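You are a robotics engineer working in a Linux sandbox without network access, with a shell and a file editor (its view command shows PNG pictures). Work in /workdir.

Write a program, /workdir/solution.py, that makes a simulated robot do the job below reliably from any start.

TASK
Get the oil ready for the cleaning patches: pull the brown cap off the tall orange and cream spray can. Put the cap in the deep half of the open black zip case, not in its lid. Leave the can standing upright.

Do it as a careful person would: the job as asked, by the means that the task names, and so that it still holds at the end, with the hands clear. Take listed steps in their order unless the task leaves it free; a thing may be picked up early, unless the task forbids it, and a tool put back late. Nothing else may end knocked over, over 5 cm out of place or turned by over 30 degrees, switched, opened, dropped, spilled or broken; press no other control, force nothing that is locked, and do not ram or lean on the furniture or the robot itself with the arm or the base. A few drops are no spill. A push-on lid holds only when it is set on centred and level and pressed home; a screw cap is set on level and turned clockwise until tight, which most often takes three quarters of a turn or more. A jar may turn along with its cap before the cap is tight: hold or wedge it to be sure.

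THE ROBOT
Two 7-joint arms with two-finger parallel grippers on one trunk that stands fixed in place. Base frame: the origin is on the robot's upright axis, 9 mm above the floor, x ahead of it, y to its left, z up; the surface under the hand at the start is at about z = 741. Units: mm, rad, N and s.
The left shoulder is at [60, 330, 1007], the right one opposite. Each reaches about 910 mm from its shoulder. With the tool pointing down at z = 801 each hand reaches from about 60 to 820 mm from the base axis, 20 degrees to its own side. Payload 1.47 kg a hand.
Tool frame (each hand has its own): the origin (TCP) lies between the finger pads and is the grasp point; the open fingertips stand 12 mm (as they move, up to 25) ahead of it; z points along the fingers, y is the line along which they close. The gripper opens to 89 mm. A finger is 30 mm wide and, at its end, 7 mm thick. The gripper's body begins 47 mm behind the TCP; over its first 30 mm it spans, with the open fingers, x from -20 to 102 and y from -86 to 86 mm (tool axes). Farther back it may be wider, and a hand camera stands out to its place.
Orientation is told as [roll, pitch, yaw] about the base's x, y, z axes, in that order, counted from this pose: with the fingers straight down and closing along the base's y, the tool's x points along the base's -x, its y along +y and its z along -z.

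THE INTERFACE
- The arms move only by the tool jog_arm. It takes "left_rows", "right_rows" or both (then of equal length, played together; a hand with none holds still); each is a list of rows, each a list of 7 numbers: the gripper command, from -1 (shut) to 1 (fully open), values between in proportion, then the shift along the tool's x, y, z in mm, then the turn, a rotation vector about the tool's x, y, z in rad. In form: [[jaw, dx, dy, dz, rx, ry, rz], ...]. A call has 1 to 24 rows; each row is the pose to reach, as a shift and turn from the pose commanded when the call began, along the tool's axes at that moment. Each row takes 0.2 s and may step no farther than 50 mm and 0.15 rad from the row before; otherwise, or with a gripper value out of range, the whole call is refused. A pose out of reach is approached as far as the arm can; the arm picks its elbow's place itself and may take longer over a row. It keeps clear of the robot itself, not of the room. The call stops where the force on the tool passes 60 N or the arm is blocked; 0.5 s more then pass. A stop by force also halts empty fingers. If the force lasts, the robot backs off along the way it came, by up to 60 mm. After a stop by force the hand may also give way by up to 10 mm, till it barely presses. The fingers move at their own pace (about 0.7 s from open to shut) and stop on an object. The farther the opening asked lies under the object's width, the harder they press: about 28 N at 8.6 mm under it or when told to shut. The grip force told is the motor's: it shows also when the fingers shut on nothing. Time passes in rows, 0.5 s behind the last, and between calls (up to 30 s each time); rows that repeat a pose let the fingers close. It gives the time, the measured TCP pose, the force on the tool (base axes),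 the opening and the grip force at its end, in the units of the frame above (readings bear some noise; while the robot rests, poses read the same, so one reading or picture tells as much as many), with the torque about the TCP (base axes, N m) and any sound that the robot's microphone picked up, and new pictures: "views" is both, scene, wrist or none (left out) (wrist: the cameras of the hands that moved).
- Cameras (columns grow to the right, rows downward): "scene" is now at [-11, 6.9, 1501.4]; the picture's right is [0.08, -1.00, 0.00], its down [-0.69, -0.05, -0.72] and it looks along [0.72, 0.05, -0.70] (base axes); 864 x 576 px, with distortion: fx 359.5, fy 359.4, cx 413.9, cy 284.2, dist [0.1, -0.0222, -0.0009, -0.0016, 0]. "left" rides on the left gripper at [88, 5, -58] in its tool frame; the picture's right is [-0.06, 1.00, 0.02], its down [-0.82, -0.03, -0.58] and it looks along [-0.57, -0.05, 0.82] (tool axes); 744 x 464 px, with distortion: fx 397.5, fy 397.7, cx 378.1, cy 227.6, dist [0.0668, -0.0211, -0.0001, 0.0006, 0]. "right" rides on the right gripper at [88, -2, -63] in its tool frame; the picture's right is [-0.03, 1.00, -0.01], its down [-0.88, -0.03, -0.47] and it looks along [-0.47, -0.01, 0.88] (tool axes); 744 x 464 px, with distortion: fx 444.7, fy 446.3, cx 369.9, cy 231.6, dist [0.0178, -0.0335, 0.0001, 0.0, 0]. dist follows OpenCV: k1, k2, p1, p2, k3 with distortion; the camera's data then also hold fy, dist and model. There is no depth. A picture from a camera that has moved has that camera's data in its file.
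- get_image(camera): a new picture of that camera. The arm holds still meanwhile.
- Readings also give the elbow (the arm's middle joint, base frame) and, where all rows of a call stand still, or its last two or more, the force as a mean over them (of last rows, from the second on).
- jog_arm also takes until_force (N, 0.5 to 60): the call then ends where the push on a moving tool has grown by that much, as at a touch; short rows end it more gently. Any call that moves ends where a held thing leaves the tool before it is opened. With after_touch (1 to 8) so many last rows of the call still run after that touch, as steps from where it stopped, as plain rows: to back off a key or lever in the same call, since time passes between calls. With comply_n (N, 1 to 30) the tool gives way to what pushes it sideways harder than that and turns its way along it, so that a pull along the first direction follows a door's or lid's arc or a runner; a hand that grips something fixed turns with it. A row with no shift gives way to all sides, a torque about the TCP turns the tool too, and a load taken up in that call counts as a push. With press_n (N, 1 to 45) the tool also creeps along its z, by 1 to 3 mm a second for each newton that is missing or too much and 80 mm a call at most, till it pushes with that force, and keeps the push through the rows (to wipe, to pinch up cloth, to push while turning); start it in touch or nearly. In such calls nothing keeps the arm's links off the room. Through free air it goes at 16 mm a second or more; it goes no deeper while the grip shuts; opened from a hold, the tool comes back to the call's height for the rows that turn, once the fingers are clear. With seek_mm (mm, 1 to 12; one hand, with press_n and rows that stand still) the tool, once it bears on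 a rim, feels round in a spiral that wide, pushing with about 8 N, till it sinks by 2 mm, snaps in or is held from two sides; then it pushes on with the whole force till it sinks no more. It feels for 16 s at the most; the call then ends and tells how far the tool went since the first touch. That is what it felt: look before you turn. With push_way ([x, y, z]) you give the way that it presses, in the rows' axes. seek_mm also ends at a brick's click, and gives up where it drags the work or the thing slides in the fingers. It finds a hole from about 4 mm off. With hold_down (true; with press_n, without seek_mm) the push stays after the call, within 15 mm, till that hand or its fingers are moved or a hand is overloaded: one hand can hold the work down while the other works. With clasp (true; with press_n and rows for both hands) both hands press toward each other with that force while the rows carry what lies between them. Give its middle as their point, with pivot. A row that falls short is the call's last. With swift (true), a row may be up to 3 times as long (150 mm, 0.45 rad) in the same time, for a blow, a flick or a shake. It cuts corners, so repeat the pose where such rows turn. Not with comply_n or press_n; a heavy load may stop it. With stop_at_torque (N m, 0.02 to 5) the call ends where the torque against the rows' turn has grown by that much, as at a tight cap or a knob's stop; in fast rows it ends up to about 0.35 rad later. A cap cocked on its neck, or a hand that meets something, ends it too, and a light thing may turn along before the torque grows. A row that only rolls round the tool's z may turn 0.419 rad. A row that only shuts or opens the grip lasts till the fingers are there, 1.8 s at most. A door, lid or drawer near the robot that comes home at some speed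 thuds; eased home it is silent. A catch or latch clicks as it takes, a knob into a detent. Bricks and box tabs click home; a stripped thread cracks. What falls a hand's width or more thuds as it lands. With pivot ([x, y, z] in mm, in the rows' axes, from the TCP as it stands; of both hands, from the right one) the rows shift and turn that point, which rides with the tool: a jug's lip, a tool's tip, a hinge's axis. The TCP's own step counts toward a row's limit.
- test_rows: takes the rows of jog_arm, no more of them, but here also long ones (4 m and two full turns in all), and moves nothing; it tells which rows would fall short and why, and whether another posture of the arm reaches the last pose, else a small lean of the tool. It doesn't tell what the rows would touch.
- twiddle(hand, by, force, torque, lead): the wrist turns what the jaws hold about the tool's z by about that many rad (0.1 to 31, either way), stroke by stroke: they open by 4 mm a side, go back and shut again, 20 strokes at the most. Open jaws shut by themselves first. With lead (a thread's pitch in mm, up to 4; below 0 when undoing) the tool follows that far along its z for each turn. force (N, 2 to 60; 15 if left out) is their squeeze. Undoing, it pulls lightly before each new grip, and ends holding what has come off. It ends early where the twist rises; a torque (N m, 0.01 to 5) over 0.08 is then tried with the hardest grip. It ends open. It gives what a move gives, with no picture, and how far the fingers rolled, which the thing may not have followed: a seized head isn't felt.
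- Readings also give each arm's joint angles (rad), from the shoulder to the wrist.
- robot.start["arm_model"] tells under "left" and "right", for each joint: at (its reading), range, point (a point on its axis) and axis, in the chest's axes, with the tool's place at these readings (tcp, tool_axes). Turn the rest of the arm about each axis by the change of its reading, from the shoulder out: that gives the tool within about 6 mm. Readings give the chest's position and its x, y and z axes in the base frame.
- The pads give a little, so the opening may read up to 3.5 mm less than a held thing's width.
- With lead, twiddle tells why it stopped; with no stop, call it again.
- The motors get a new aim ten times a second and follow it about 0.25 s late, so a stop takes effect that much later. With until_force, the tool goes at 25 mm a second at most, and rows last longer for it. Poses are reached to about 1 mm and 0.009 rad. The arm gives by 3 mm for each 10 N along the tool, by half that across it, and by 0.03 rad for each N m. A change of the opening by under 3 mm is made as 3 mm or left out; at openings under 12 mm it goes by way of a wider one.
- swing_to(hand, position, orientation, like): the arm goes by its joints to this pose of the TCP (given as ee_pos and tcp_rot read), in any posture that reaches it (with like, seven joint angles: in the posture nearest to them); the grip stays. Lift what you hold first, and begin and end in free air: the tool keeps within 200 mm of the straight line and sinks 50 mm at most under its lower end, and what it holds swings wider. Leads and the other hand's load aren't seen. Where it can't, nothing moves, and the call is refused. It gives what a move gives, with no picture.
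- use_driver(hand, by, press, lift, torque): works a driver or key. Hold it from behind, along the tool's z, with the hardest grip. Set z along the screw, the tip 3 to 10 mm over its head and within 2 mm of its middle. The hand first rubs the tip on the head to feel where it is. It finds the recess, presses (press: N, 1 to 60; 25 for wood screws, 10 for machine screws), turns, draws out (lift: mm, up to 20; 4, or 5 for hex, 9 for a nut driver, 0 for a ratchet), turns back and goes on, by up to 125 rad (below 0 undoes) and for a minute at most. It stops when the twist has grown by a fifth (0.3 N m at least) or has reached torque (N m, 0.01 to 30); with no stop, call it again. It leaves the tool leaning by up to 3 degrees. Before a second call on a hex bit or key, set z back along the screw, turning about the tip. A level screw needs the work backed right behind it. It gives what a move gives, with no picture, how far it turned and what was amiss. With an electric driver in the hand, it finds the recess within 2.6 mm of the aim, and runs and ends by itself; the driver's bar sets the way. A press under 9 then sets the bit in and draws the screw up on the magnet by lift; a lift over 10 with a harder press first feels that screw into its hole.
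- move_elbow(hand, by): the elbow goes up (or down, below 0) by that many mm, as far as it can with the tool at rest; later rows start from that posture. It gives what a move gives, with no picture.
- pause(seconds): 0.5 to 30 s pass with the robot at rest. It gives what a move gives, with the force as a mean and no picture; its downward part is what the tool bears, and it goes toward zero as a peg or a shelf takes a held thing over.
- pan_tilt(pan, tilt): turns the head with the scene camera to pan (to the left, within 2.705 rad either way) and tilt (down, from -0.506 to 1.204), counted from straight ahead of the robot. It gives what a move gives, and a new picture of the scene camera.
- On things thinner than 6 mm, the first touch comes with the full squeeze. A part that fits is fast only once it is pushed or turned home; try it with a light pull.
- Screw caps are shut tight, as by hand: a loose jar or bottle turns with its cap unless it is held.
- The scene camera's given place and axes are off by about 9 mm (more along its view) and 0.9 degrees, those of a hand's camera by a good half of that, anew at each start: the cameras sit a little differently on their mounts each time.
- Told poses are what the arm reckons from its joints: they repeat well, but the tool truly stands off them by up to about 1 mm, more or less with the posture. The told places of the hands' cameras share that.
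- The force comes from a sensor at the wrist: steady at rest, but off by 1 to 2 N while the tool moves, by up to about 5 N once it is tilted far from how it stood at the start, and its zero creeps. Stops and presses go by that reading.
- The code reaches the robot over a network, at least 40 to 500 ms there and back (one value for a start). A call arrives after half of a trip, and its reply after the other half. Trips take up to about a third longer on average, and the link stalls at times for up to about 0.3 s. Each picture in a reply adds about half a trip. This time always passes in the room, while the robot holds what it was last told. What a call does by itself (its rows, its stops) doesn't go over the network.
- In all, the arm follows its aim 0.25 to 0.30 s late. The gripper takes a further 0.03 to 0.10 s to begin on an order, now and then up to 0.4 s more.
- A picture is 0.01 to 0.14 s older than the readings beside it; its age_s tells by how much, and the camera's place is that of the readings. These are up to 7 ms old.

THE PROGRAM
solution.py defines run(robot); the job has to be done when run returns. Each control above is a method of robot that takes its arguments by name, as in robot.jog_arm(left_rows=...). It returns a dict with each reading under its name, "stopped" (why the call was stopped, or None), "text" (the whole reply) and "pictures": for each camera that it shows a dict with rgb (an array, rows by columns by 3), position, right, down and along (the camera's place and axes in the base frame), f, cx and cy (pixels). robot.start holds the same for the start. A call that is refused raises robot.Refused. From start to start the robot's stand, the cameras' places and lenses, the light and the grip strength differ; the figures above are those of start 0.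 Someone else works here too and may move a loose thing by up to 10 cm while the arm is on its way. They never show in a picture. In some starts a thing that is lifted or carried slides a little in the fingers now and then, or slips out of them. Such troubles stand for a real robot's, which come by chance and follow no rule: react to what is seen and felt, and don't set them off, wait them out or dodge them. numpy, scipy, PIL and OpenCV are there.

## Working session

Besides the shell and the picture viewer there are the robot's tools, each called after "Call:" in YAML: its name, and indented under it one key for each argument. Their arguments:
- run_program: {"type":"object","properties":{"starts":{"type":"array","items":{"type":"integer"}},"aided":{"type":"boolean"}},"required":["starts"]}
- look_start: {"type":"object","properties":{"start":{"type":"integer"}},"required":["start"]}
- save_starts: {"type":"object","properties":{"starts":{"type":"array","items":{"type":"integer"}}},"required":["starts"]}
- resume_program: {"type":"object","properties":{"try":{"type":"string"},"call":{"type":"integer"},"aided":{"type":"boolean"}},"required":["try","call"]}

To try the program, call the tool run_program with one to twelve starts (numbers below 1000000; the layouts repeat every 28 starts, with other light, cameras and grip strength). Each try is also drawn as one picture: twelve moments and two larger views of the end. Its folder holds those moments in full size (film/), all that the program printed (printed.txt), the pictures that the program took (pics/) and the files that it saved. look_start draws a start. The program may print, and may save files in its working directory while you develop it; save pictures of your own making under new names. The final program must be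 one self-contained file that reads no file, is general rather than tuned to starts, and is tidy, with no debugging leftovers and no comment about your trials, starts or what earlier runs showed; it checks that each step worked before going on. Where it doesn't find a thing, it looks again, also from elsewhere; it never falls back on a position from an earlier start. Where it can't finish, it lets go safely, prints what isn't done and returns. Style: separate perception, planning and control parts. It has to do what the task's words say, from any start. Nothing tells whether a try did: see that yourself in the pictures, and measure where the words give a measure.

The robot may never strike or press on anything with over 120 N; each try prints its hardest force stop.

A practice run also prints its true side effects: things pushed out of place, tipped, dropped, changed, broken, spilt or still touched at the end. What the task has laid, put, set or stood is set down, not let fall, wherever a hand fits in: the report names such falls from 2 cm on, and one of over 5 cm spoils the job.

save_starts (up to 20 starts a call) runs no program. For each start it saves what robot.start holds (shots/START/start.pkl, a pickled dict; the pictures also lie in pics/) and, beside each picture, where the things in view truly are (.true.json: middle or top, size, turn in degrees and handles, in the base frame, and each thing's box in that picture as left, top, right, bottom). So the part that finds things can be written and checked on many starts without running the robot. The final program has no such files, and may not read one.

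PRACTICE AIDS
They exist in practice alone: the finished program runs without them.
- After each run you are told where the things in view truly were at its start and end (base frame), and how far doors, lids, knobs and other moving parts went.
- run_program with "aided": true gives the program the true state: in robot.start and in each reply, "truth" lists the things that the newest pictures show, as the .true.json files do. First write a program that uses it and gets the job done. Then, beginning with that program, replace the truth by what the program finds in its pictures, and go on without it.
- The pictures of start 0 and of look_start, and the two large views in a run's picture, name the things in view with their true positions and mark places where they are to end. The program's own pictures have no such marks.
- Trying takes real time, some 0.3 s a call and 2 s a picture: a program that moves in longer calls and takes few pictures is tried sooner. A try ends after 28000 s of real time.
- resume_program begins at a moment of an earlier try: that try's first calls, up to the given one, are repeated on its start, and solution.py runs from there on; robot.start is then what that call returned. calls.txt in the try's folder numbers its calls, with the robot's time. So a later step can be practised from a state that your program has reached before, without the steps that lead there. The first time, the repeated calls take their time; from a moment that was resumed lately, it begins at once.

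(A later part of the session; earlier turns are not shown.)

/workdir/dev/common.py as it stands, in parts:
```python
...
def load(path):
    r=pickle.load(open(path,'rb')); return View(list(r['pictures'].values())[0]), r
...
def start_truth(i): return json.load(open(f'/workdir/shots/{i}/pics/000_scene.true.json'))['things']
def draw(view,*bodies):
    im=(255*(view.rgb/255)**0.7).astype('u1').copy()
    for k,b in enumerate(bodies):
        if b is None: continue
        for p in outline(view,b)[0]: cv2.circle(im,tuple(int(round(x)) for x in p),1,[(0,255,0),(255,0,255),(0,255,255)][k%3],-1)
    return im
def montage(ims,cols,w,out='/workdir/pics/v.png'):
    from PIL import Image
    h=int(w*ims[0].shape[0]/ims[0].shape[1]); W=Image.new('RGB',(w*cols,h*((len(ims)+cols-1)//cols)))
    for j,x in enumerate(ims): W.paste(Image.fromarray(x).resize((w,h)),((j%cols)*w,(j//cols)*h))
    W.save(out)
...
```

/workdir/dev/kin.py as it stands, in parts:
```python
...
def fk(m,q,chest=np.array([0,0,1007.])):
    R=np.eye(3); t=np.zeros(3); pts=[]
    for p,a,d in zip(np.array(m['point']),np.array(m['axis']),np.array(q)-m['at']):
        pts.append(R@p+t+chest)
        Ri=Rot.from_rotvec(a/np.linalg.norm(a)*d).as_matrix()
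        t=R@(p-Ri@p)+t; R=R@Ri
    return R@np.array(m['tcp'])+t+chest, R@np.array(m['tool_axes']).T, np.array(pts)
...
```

View /workdir/start0/pics/000_scene.png

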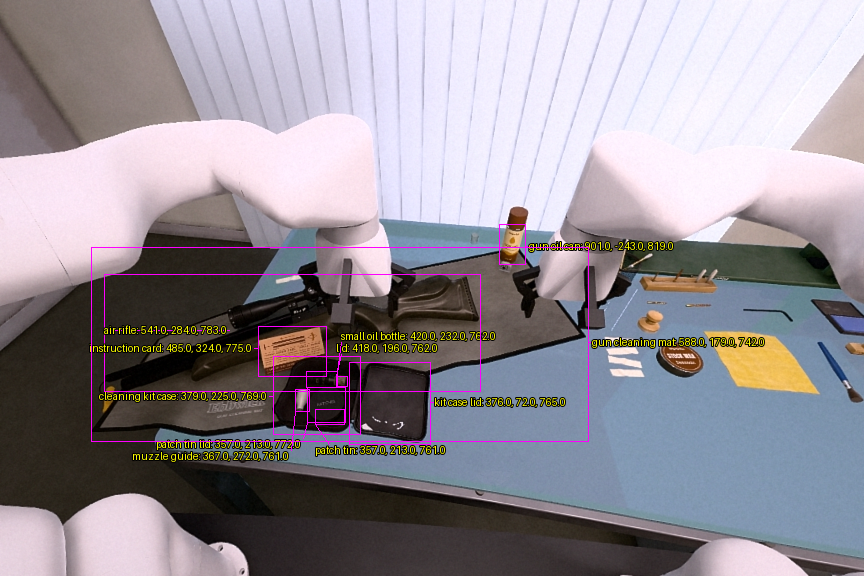

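```bash
cd /workdir && ls runs runs/005_start1 && cat runs/005_start1/log.txt | cut -c1-260 | head -120; cat runs/005_start1/printed.txt | tail -30
```

```text
runs:
002_start3
003_start3
004_start3
005_start0
005_start1
005_start10
005_start11
005_start12
005_start2
005_start4
005_start5
005_start6
005_start7
005_start8
005_start9

runs/005_start1:
b1.pkl
b2.pkl
b3.pkl
b4.pkl
b5.pkl
b6.pkl
b7.pkl
c1.pkl
c3.pkl
calls.txt
d1.pkl
d2.pkl
d3.pkl
d4.pkl
film
film.png
log.txt
pics
printed.txt
s0.pkl
s2.pkl
solution.py
move left 3.3 [329.7, 480.1, 1089.8] [0.002, -0.002, 1.601] F [-0.1, -0.5, -0.6] T [0.06, -0.03, 0.0] gap 88.8 0.1 q [0.028, -0.627, -0.368, 2.201, -0.215, 1.538, -1.81] None
   truth [('oil can', [910.0, -331.0, 819.0], -104.0, 0)]
move right 6.1 [430.6, -518.7, 1059.6] [-0.002, -0.471, 0.002] F [0.2, -0.2, 0.1] T [0.02, 0.05, 0.02] gap 88.8 0.1 q [0.925, -1.297, -0.915, 2.328, -1.038, 1.361, -2.855] None
   truth [('oil can', [910.0, -331.0, 819.0], -104.0, 0)]
move right 10.3 [650.4, -330.0, 915.5] [0.0, -0.993, 0.0] F [0.4, -0.7, 0.8] T [0.04, 0.12, 0.08] gap 88.8 0.1 q [1.702, -1.258, -1.6, 2.292, -2.34, 0.827, -1.808] None
   truth [('oil can', [910.0, -331.0, 819.0], -104.0, 0), ('can cap', [911.0, -331.0, 899.0], -104.0, 0)]
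move right 13.1 [778.8, -332.7, 880.8] [0.004, -0.997, -0.005] F [0.4, -0.1, 0.4] T [0.01, 0.1, 0.02] gap 88.8 0.1 q [2.079, -1.398, -1.74, 1.777, -2.353, 0.733, -1.946] None
   truth [('oil can', [910.0, -331.0, 819.0], -104.0, 0), ('can cap', [911.0, -331.0, 899.0], -104.0, 0)]
move right 15.1 [855.8, -331.8, 845.3] [0.005, -0.995, -0.007] F [0.3, -0.5, 0.6] T [0.04, 0.1, 0.07] gap 88.8 0.0 q [2.337, -1.517, -1.794, 1.365, -2.314, 0.62, -2.079] None
   truth [('oil can', [910.0, -331.0, 819.0], -104.0, 0), ('can cap', [911.0, -331.0, 899.0], -104.0, 0)]
move right 17.2 [908.9, -330.3, 844.7] [-0.007, -0.993, 0.005] F [0.3, -0.3, 0.5] T [0.03, 0.1, 0.04] gap 88.8 0.1 q [2.56, -1.592, -1.77, 0.99, -2.168, 0.546, -2.304] None
   truth [('oil can', [910.0, -331.0, 819.0], -104.0, 0), ('can cap', [911.0, -331.0, 899.0], -104.0, 0)]
grip right 20.1 [910.0, -330.7, 844.8] [-0.011, -0.993, 0.007] F [-0.3, -1.1, 0.7] T [-0.03, 0.15, 0.05] gap 53.1 27.9 q [2.564, -1.592, -1.77, 0.983, -2.164, 0.546, -2.307] None
   truth [('oil can', [912.0, -329.0, 819.0], -104.0, 2), ('can cap', [912.0, -326.0, 899.0], -104.0, 2)]
move right 22.3 [910.0, -330.7, 915.4] [0.007, -0.995, -0.006] F [0.3, -0.3, -1.6] T [0.03, 0.07, 0.04] gap 53.1 27.8 q [2.531, -1.506, -1.693, 1.047, -2.07, 0.639, -2.379] None
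   truth [('oil can', [912.0, -329.0, 890.0], -104.0, 1), ('can cap', [912.0, -327.0, 970.0], -104.0, 1)]
move right 26.9 [500.1, -129.8, 913.8] [-0.005, -0.993, 0.7] F [0.6, -0.4, -2.0] T [0.01, 0.09, 0.1] gap 51.9 25.7 q [1.735, -1.278, -1.59, 2.573, -2.25, 0.518, -2.133] None
   truth [('oil can', [500.0, -128.0, 888.0], -60.0, 1), ('can cap', [499.0, -128.0, 968.0], -60.0, 1), ('tin lid', [386.0, 148.0, 772.0], -96.0, 0)]
move left 31.8 [479.7, -29.9, 1074.7] [0.0, 0.002, -2.443] F [0.0, 0.3, -0.5] T [-0.03, 0.01, 0.0] gap 88.8 0.2 q [0.195, 0.323, 0.648, 1.388, -0.195, 1.496, 1.532] None
   truth [('oil can', [500.0, -128.0, 886.0], -60.0, 1), ('can cap', [500.0, -129.0, 966.0], -60.0, 1), ('tin lid', [386.0, 148.0, 772.0], -96.0, 0)]
move left 33.2 [500.4, -129.3, 1056.8] [-0.002, 0.004, -2.442] F [0.3, -0.5, 1.0] T [0.1, 0.02, 0.0] gap 88.8 0.1 q [0.546, 0.733, 0.579, 0.808, -0.38, 1.681, 1.655] None
   truth [('oil can', [500.0, -128.0, 886.0], -60.0, 1), ('can cap', [500.0, -128.0, 966.0], -60.0, 1), ('tin lid', [386.0, 148.0, 772.0], -96.0, 0)]
move left 35.6 [499.6, -130.7, 974.9] [0.004, -0.002, -2.444] F [-0.1, -0.7, 0.0] T [0.1, -0.03, 0.0] gap 88.8 0.1 q [0.417, 0.681, 0.634, 1.175, -0.386, 1.398, 1.702] None
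   truth [('oil can', [500.0, -128.0, 886.0], -60.0, 1), ('can cap', [500.0, -128.0, 966.0], -60.0, 1), ('tin lid', [386.0, 148.0, 772.0], -96.0, 0)]
grip left 37.7 [499.3, -129.6, 975.4] [-0.002, 0.0, -2.442] F [-1.8, 1.6, 2.1] T [0.13, -0.02, 0.03] gap 51.6 27.8 q [0.419, 0.681, 0.632, 1.171, -0.386, 1.405, 1.703] None
   truth [('oil can', [501.0, -128.0, 886.0], -60.0, 1), ('can cap', [500.0, -129.0, 966.0], -60.0, 1), ('tin lid', [386.0, 148.0, 772.0], -96.0, 0)]
pull left 38.9 [498.9, -129.7, 976.2] [-0.002, 0.0, -2.442] F [-1.3, 1.9, -0.1] T [0.14, -0.02, 0.04] gap 51.6 28.0 q [0.421, 0.682, 0.63, 1.166, -0.386, 1.412, 1.703] None
   truth [('oil can', [501.0, -128.0, 887.0], -60.0, 1), ('can cap', [500.0, -129.0, 967.0], -60.0, 1), ('tin lid', [386.0, 148.0, 772.0], -96.0, 0)]
pull left 40.1 [500.2, -130.5, 980.9] [0.0, -0.002, -2.444] F [-0.1, -0.2, -0.3] T [0.04, -0.02, 0.0] gap 51.6 27.2 q [0.424, 0.684, 0.63, 1.148, -0.386, 1.421, 1.698] None
   SOUND heard pop
   truth [('oil can', [500.0, -127.0, 886.0], -60.0, 1), ('can cap', [501.0, -130.0, 971.0], -60.0, 0), ('tin lid', [386.0, 148.0, 772.0], -96.0, 0)]
move left 42.7 [499.4, -128.7, 1049.8] [0.0, -0.002, -2.444] F [0.4, -0.5, -0.5] T [0.07, 0.05, 0.0] gap 51.6 27.5 q [0.51, 0.71, 0.607, 0.88, -0.382, 1.639, 1.665] None
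   truth [('oil can', [500.0, -128.0, 886.0], -60.0, 1), ('can cap', [500.0, -128.0, 1040.0], -60.0, 1), ('tin lid', [386.0, 148.0, 772.0], -96.0, 0)]
move left 46.0 [366.5, 118.8, 1005.5] [0.0, 0.347, 3.14] F [0.3, -1.4, -0.4] T [0.17, 0.04, 0.12] gap 51.6 27.7 q [0.187, -0.637, 0.461, 2.543, 0.094, 0.894, 0.557] None
   truth [('oil can', [500.0, -128.0, 886.0], -60.0, 1), ('can cap', [369.0, 119.0, 999.0], -101.0, 21), ('tin lid', [386.0, 148.0, 772.0], -96.0, 0)]
move left 47.8 [376.6, 146.7, 905.8] [0.002, 0.01, 3.141] F [-0.2, -0.5, 0.5] T [0.08, -0.04, 0.01] gap 51.3 26.7 q [0.145, -0.297, 0.372, 2.515, 0.133, 0.901, 0.419] None
   truth [('oil can', [500.0, -128.0, 886.0], -60.0, 1), ('can cap', [376.0, 147.0, 906.0], -103.0, 4), ('tin lid', [386.0, 148.0, 772.0], -96.0, 0)]
move left 49.4 [391.2, 151.0, 841.3] [0.004, 0.0, -3.141] F [-0.1, -0.5, -0.5] T [0.08, -0.02, 0.0] gap 51.3 26.6 q [0.113, -0.106, 0.384, 2.553, 0.068, 0.686, 0.443] None
   truth [('oil can', [500.0, -128.0, 886.0], -60.0, 1), ('can cap', [391.0, 151.0, 841.0], -103.0, 4), ('tin lid', [386.0, 148.0, 772.0], -96.0, 0)]
move left 53.7 [391.6, 151.1, 800.3] [-0.005, -0.002, 3.142] F [0.4, 0.4, 1.0] T [-0.03, 0.01, 0.0] gap 51.3 26.5 q [0.108, 0.017, 0.386, 2.576, -0.019, 0.555, 0.511] stopped in row 16 (left hand): the force on the tool changed by as much as was asked; the com
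   truth [('oil can', [500.0, -128.0, 886.0], -60.0, 1), ('can cap', [391.0, 151.0, 800.0], -103.0, 3), ('tin lid', [388.0, 148.0, 772.0], -96.0, 1)]
grip left 55.1 [391.6, 151.1, 800.2] [-0.005, -0.004, 3.142] F [0.0, 0.2, -0.2] T [-0.03, -0.01, 0.01] gap 64.5 0.1 q [0.108, 0.017, 0.386, 2.576, -0.019, 0.555, 0.511] None
   truth [('oil can', [500.0, -128.0, 886.0], -60.0, 1), ('can cap', [392.0, 151.0, 799.0], -103.0, 0), ('tin lid', [388.0, 148.0, 772.0], -96.0, 0)]
move left 57.1 [391.8, 151.6, 906.0] [0.003, 0.0, 3.14] F [-0.2, -0.5, 0.1] T [0.07, -0.04, 0.01] gap 64.5 0.1 q [0.129, -0.25, 0.354, 2.471, 0.113, 0.904, 0.4] None
   truth [('oil can', [500.0, -128.0, 886.0], -60.0, 1), ('can cap', [392.0, 151.0, 799.0], -103.0, 0), ('tin lid', [388.0, 148.0, 772.0], -96.0, 0)]
move left 59.1 [386.2, 148.6, 1025.7] [0.003, 0.0, 3.14] F [0.1, -0.3, -0.2] T [0.06, 0.0, 0.01] gap 64.5 0.1 q [0.136, -0.379, 0.316, 2.227, 0.124, 1.276, 0.393] None
   truth [('oil can', [500.0, -128.0, 886.0], -60.0, 1), ('can cap', [392.0, 151.0, 799.0], -103.0, 0), ('tin lid', [388.0, 148.0, 772.0], -96.0, 0)]
move right 63.7 [909.8, -332.3, 914.7] [0.005, -0.999, -0.012] F [0.8, -0.2, -1.5] T [0.02, 0.11, 0.03] gap 51.9 25.5 q [2.531, -1.489, -1.726, 1.047, -2.061, 0.623, -2.353] None
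   truth [('oil can', [911.0, -330.0, 881.0], -100.0, 1), ('can cap', [392.0, 151.0, 799.0], -103.0, 0), ('tin lid', [388.0, 148.0, 772.0], -96.0, 0)]
move right 64.9 [909.5, -330.6, 870.7] [0.0, -0.992, 0.003] F [0.8, -0.4, -1.0] T [0.01, 0.18, 0.04] gap 51.9 25.3 q [2.55, -1.546, -1.765, 1.012, -2.108, 0.567, -2.332] None
   truth [('oil can', [910.0, -328.0, 837.0], -99.0, 1), ('can cap', [392.0, 151.0, 799.0], -103.0, 0), ('tin lid', [388.0, 148.0, 772.0], -96.0, 0)]
move right 68.0 [909.8, -331.3, 852.8] [-0.012, -0.99, 0.014] F [0.3, -0.3, 0.1] T [0.03, 0.09, 0.02] gap 51.9 25.0 q [2.56, -1.571, -1.782, 0.99, -2.129, 0.546, -2.321] stopped in row 9 (right hand): the force on the tool changed by as much as was asked; the 
   truth [('oil can', [910.0, -329.0, 819.0], -99.0, 1), ('can cap', [392.0, 151.0, 799.0], -103.0, 0), ('tin lid', [388.0, 148.0, 772.0], -96.0, 0)]
grip right 69.5 [909.9, -330.4, 852.9] [-0.012, -0.99, 0.014] F [0.4, -0.5, 0.3] T [0.05, 0.06, 0.07] gap 88.8 0.0 q [2.562, -1.569, -1.782, 0.99, -2.131, 0.548, -2.318] None
   truth [('oil can', [910.0, -329.0, 819.0], -99.0, 0), ('can cap', [392.0, 151.0, 799.0], -103.0, 0), ('tin lid', [388.0, 148.0, 772.0], -96.0, 0)]
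move right 71.1 [849.4, -330.4, 854.6] [0.004, -0.998, -0.004] F [0.7, 0.0, 0.5] T [0.0, 0.14, -0.01] gap 88.8 0.0 q [2.321, -1.463, -1.822, 1.403, -2.295, 0.609, -2.039] None
   truth [('oil can', [910.0, -329.0, 819.0], -99.0, 0), ('can cap', [392.0, 151.0, 799.0], -103.0, 0), ('tin lid', [388.0, 148.0, 772.0], -96.0, 0)]
move right 72.5 [760.1, -330.7, 885.7] [0.0, -0.999, -0.002] F [0.4, 0.1, 0.5] T [0.01, 0.1, -0.01] gap 88.8 0.0 q [2.04, -1.314, -1.765, 1.854, -2.353, 0.712, -1.866] None
   truth [('oil can', [910.0, -329.0, 819.0], -99.0, 0), ('can cap', [392.0, 151.0, 799.0], -103.0, 0), ('tin lid', [388.0, 148.0, 772.0], -96.0, 0)]
pull -0.1 grip 27.2
```

View /workdir/runs/005_start1/film.png

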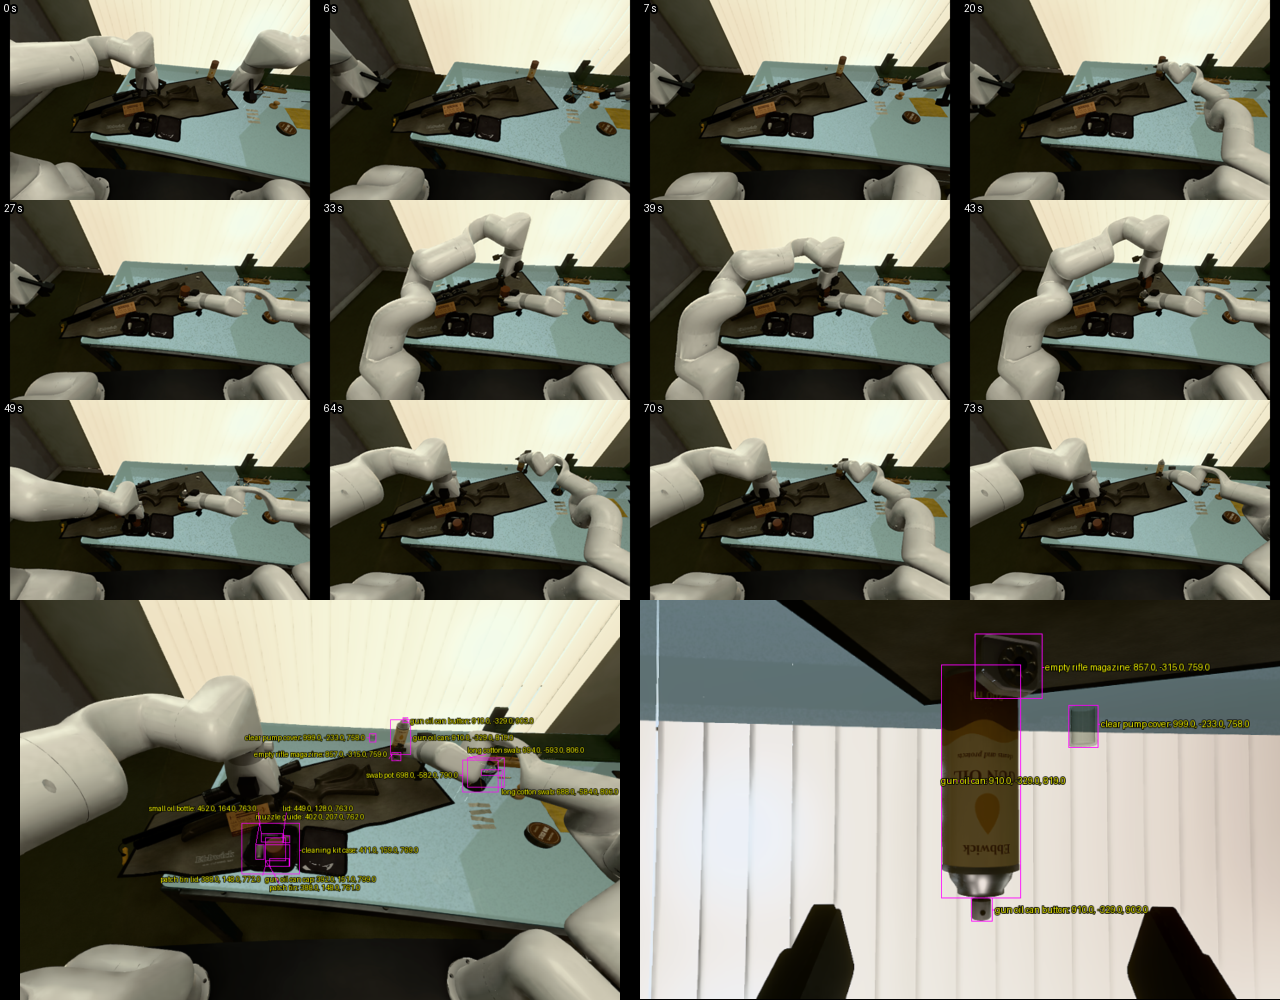

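```bash
cd /workdir && python -c "
exec(open('dev/common.py').read())
ims=[]
for i,n in [(0,'d1'),(0,'d2'),(0,'d3'),(0,'d4')]:
    v,r=load(f'runs/005_start{i}/{n}.pkl'); ims.append(draw(v))
montage(ims,2,744)
for t in start_truth(0): print(t)
"; ls runs/002_start3 runs/003_start3 runs/004_start3; cat runs/005_start1/calls.txt | head -20
```

```text
{'name': 'gun oil can', 'centre': [901.0, -243.0, 819.0], 'size': [53.0, 53.0, 148.0], 'yaw': -102.0, 'tilt': 0, 'foot_top_z': [745.0, 893.0], 'box': [499, 224, 525, 264]}
{'name': 'cleaning kit case', 'top': [379.0, 230.0, 749.0], 'size': [120.0, 114.0], 'yaw': -92.0}
{'name': 'kit case lid', 'centre': [376.0, 72.0, 765.0], 'handles': [[374.0, -2.0, 757.0]], 'moves': 'turns', 'axis': [1.0, -0.03, 0.06], 'pivot': [376.0, 149.0, 791.0], 'now': 189.6, 'shut_open': [0.0, 200.0], 'box': [349, 362, 430, 444]}
{'name': 'patch tin lid', 'centre': [357.0, 213.0, 772.0], 'size': [75.0, 75.0, 9.0], 'yaw': -94.0, 'tilt': 0, 'foot_top_z': [767.0, 776.0], 'box': [307, 387, 345, 422]}
{'name': 'lid', 'centre': [418.0, 196.0, 762.0], 'size': [21.0, 21.0, 20.0], 'yaw': 176.0, 'tilt': 90, 'foot_top_z': [749.0, 775.0], 'box': [336, 376, 347, 386]}
{'name': 'patch tin', 'centre': [357.0, 213.0, 761.0], 'size': [68.0, 68.0, 24.0], 'yaw': -94.0, 'tilt': 0, 'foot_top_z': [749.0, 773.0], 'box': [315, 409, 344, 424]}
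{'name': 'cleaning kit case', 'centre': [379.0, 225.0, 769.0], 'size': [165.0, 150.0, 47.0], 'yaw': -92.0, 'tilt': 0, 'foot_top_z': [745.0, 792.0], 'box': [273, 356, 360, 434]}
{'name': 'small oil bottle', 'centre': [420.0, 232.0, 762.0], 'size': [27.0, 27.0, 86.0], 'yaw': 176.0, 'tilt': 90, 'foot_top_z': [745.0, 779.0], 'box': [306, 371, 337, 387]}
{'name': 'muzzle guide', 'centre': [367.0, 272.0, 761.0], 'size': [25.0, 24.0, 40.0], 'yaw': -84.0, 'tilt': 90, 'foot_top_z': [749.0, 773.0], 'box': [295, 389, 309, 411]}
{'name': 'kit case zip', 'centre': [336.0, 314.0, 784.0], 'handles': [[336.0, 317.0, 775.0]], 'moves': 'slides', 'axis': [1.0, -0.03, 0.0], 'now': -0.0, 'shut_open': [0.0, 92.0]}
{'name': 'rifle trigger', 'centre': [560.0, 205.0, 779.0], 'moves': 'turns', 'axis': [-0.38, -0.13, 0.92], 'pivot': [577.0, 218.0, 787.0], 'now': -0.0, 'shut_open': [0.0, 10.0]}
{'name': 'air rifle', 'centre': [541.0, 284.0, 783.0], 'size': [854.0, 56.0, 258.0], 'yaw': -63.0, 'tilt': 67, 'foot_top_z': [679.0, 887.0], 'box': [104, 274, 480, 391]}
{'name': 'safety catch', 'centre': [629.0, 192.0, 809.0], 'handles': [[631.0, 194.0, 811.0]], 'moves': 'slides', 'axis': [0.38, 0.13, -0.92], 'now': -4.0, 'shut_open': [-4.0, 4.0]}
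{'name': 'instruction card', 'centre': [485.0, 324.0, 775.0], 'corners': [[536.0, 270.0, 805.0], [489.0, 399.0, 805.0], [433.0, 379.0, 746.0], [481.0, 249.0, 745.0]], 'top_z': 805.0, 'own_corners': [[433.0, 379.0, 746.0], [481.0, 249.0, 745.0], [536.0, 270.0, 805.0], [489.0, 399.0, 805.0]], 'lies_open': 0.79, 'box': [258, 326, 326, 376]}
{'name': 'gun cleaning mat', 'centre': [588.0, 179.0, 742.0], 'corners': [[966.0, -285.0, 743.0], [542.0, 700.0, 717.0], [302.0, 686.0, 728.0], [600.0, -405.0, 743.0]], 'top_z': 759.0, 'own_corners': [[302.0, 686.0, 728.0], [600.0, -405.0, 743.0], [966.0, -285.0, 743.0], [574.0, 652.0, 725.0]], 'lies_open': 1.0, 'box': [91, 247, 588, 441]}
{'name': 'scope zoom ring', 'centre': [668.0, 244.0, 828.0], 'handles': [[667.0, 244.0, 828.0]], 'moves': 'turns', 'axis': [-0.46, 0.89, -0.06], 'pivot': [667.0, 244.0, 828.0], 'now': 0.0, 'shut_open': [0.0, 90.0]}
runs/002_start3:
pics

runs/003_start3:
a1.pkl
a2.pkl
a3.pkl
b1.pkl
b2.pkl
calls.txt
film
film.png
pics
printed.txt
s1.pkl
solution.py

runs/004_start3:
b1.pkl
b2.pkl
b3.pkl
b4.pkl
b5.pkl
b6.pkl
c1.pkl
c2.pkl
c3.pkl
c4.pkl
c5.pkl
c6.pkl
calls.txt
film
film.png
pics
printed.txt
s1.pkl
s2.pkl
solution.py
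1 3.3 s jog_arm
2 6.1 s jog_arm
3 7.4 s pan_tilt
4 10.3 s jog_arm
5 10.5 s get_image
6 13.1 s jog_arm
7 13.5 s get_image
8 15.1 s jog_arm
9 15.3 s get_image
10 17.2 s jog_arm
11 20.1 s jog_arm
12 20.4 s get_image
13 22.3 s jog_arm
14 26.9 s jog_arm
15 27.2 s get_image
16 31.8 s jog_arm
17 33.2 s jog_arm
18 33.5 s get_image
19 35.6 s jog_arm
20 37.7 s jog_arm
```

View /workdir/pics/v.png

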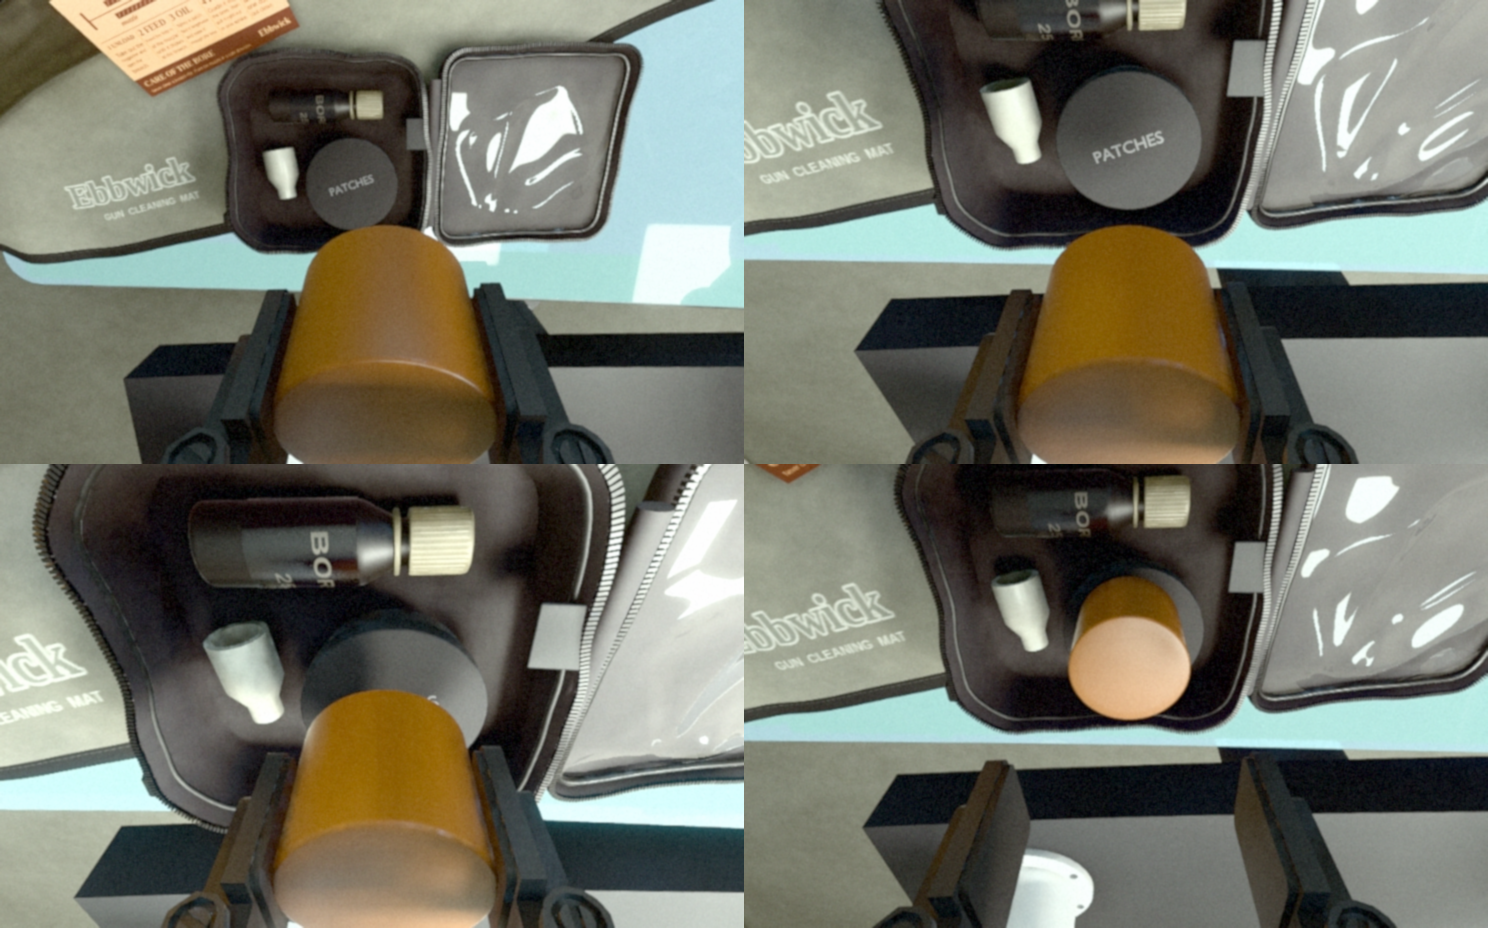

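```bash
cd /workdir && python -c "
exec(open('dev/kin.py').read().split('if __name__')[0])
np.set_printoptions(precision=2,suppress=True,linewidth=200)
s=pickle.load(open('shots/0/start.pkl','rb'))
for h in ('left','right'):
    m=s['arm_model'][h]; print(h,m['range'])
m=s['arm_model']['right']
for j4 in (0,0.3,0.6,2.5,2.6,2.8,m['range'][3][1]):
    p,R,pts=fk(m,[0,0,0,j4,0,0,0]); print(j4,np.linalg.norm(pts[5]-pts[1]).round(),np.linalg.norm(p-pts[5]).round(),np.linalg.norm(p-pts[1]).round())
for i in range(16):
    s=pickle.load(open(f'shots/{i}/start.pkl','rb')); print(i,s['left_ee_pos'],s['left_tcp_rot'],s['right_ee_pos'],s['right_tcp_rot'])
print([k for k in s])
"; grep -h "stopped" runs/005_start1/log.txt | sed 's/.*stopped/stopped/'; grep -h "short" runs/*/log.txt | head
```

```text
left [[-3.05433, 3.05433], [-2.02458, 2.05949], [-3.05433, 3.05433], [-0.05236, 3.15905], [-3.05433, 3.05433], [-1.65806, 3.10669], [-3.05433, 3.05433]]
right [[-3.05433, 3.05433], [-2.02458, 2.05949], [-3.05433, 3.05433], [-0.05236, 3.15905], [-3.05433, 3.05433], [-1.65806, 3.10669], [-3.05433, 3.05433]]
0 636.0 258.0 888.0
0.3 648.0 258.0 905.0
0.6 646.0 258.0 904.0
2.5 326.0 258.0 535.0
2.6 298.0 258.0 506.0
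2.8 240.0 258.0 447.0
3.15905 134.0 258.0 357.0
0 [375.1, 113.6, 1072.5] [0.0, 0.0, 0.002] [412.3, -210.5, 1046.0] [0.0, 0.0, 0.0]
1 [448.1, 116.5, 1026.4] [0.0, 0.0, 0.0] [458.4, -301.9, 1028.1] [-0.002, 0.002, 0.0]
2 [378.8, 99.7, 1114.9] [0.0, 0.0, 0.0] [343.9, -186.7, 1112.7] [0.004, 0.004, -0.002]
3 [425.5, 182.0, 1035.7] [0.0, 0.0, 0.0] [345.8, -181.5, 1101.2] [0.002, 0.0, 0.004]
4 [418.0, 197.9, 1053.3] [-0.004, 0.005, 0.006] [366.7, -136.6, 1114.4] [0.0, 0.0, 0.0]
5 [381.9, 86.1, 1093.3] [0.0, 0.0, 0.0] [445.4, -323.4, 1040.4] [0.002, -0.002, -0.002]
6 [384.4, 74.4, 1117.2] [0.0, 0.0, 0.0] [416.8, -278.5, 1128.0] [0.0, 0.0, 0.0]
7 [359.4, 155.5, 1091.0] [0.0, 0.0, 0.0] [422.9, -187.5, 1060.4] [0.0, 0.0, -0.002]
8 [455.5, 83.4, 1040.9] [-0.001, -0.002, 0.002] [404.8, -225.5, 1070.9] [0.0, -0.002, 0.001]
9 [374.7, 115.3, 1073.5] [-0.002, 0.0, 0.002] [420.7, -193.2, 1068.6] [0.0, 0.0, -0.002]
10 [436.6, 154.0, 1046.5] [0.0, 0.0, 0.0] [422.4, -188.0, 1081.7] [0.0, 0.0, 0.0]
11 [417.6, 199.8, 1074.5] [-0.002, -0.002, 0.0] [362.0, -149.0, 1112.9] [0.002, 0.0, 0.0]
12 [443.4, 133.3, 1039.3] [0.0, 0.002, 0.003] [406.4, -220.8, 1072.1] [0.0, 0.0, 0.002]
13 [434.8, 159.6, 1068.9] [0.0, -0.002, 0.0] [354.8, -165.4, 1106.1] [0.0, 0.0, 0.0]
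14 [453.9, 89.7, 1040.7] [0.0, 0.0, -0.002] [339.2, -195.9, 1121.9] [0.0, 0.0, 0.0]
15 [373.7, 119.6, 1070.0] [0.0, -0.002, 0.0] [350.4, -174.9, 1113.8] [0.0, 0.0, 0.0]
['stopped', 'text', 'time_s', 'left_ee_pos', 'left_tcp_rot', 'left_force', 'left_wrist_torque', 'left_finger_gap', 'left_finger_force', 'left_joint angles', 'left_elbow', 'right_ee_pos', 'right_tcp_rot', 'right_force', 'right_wrist_torque', 'right_finger_gap', 'right_finger_force', 'right_joint angles', 'right_elbow', 'chest position', 'chest axes', 'head pan, tilt', 'pictures', 'arm_model']
stopped in row 16 (left hand): the force on the tool changed by as much as was asked; the commanded pose now lies on the row's line, as far along as the tool got
stopped in row 9 (right hand): the force on the tool changed by as much as was asked; the commanded pose now lies on the row's line, as far along as the tool got
```

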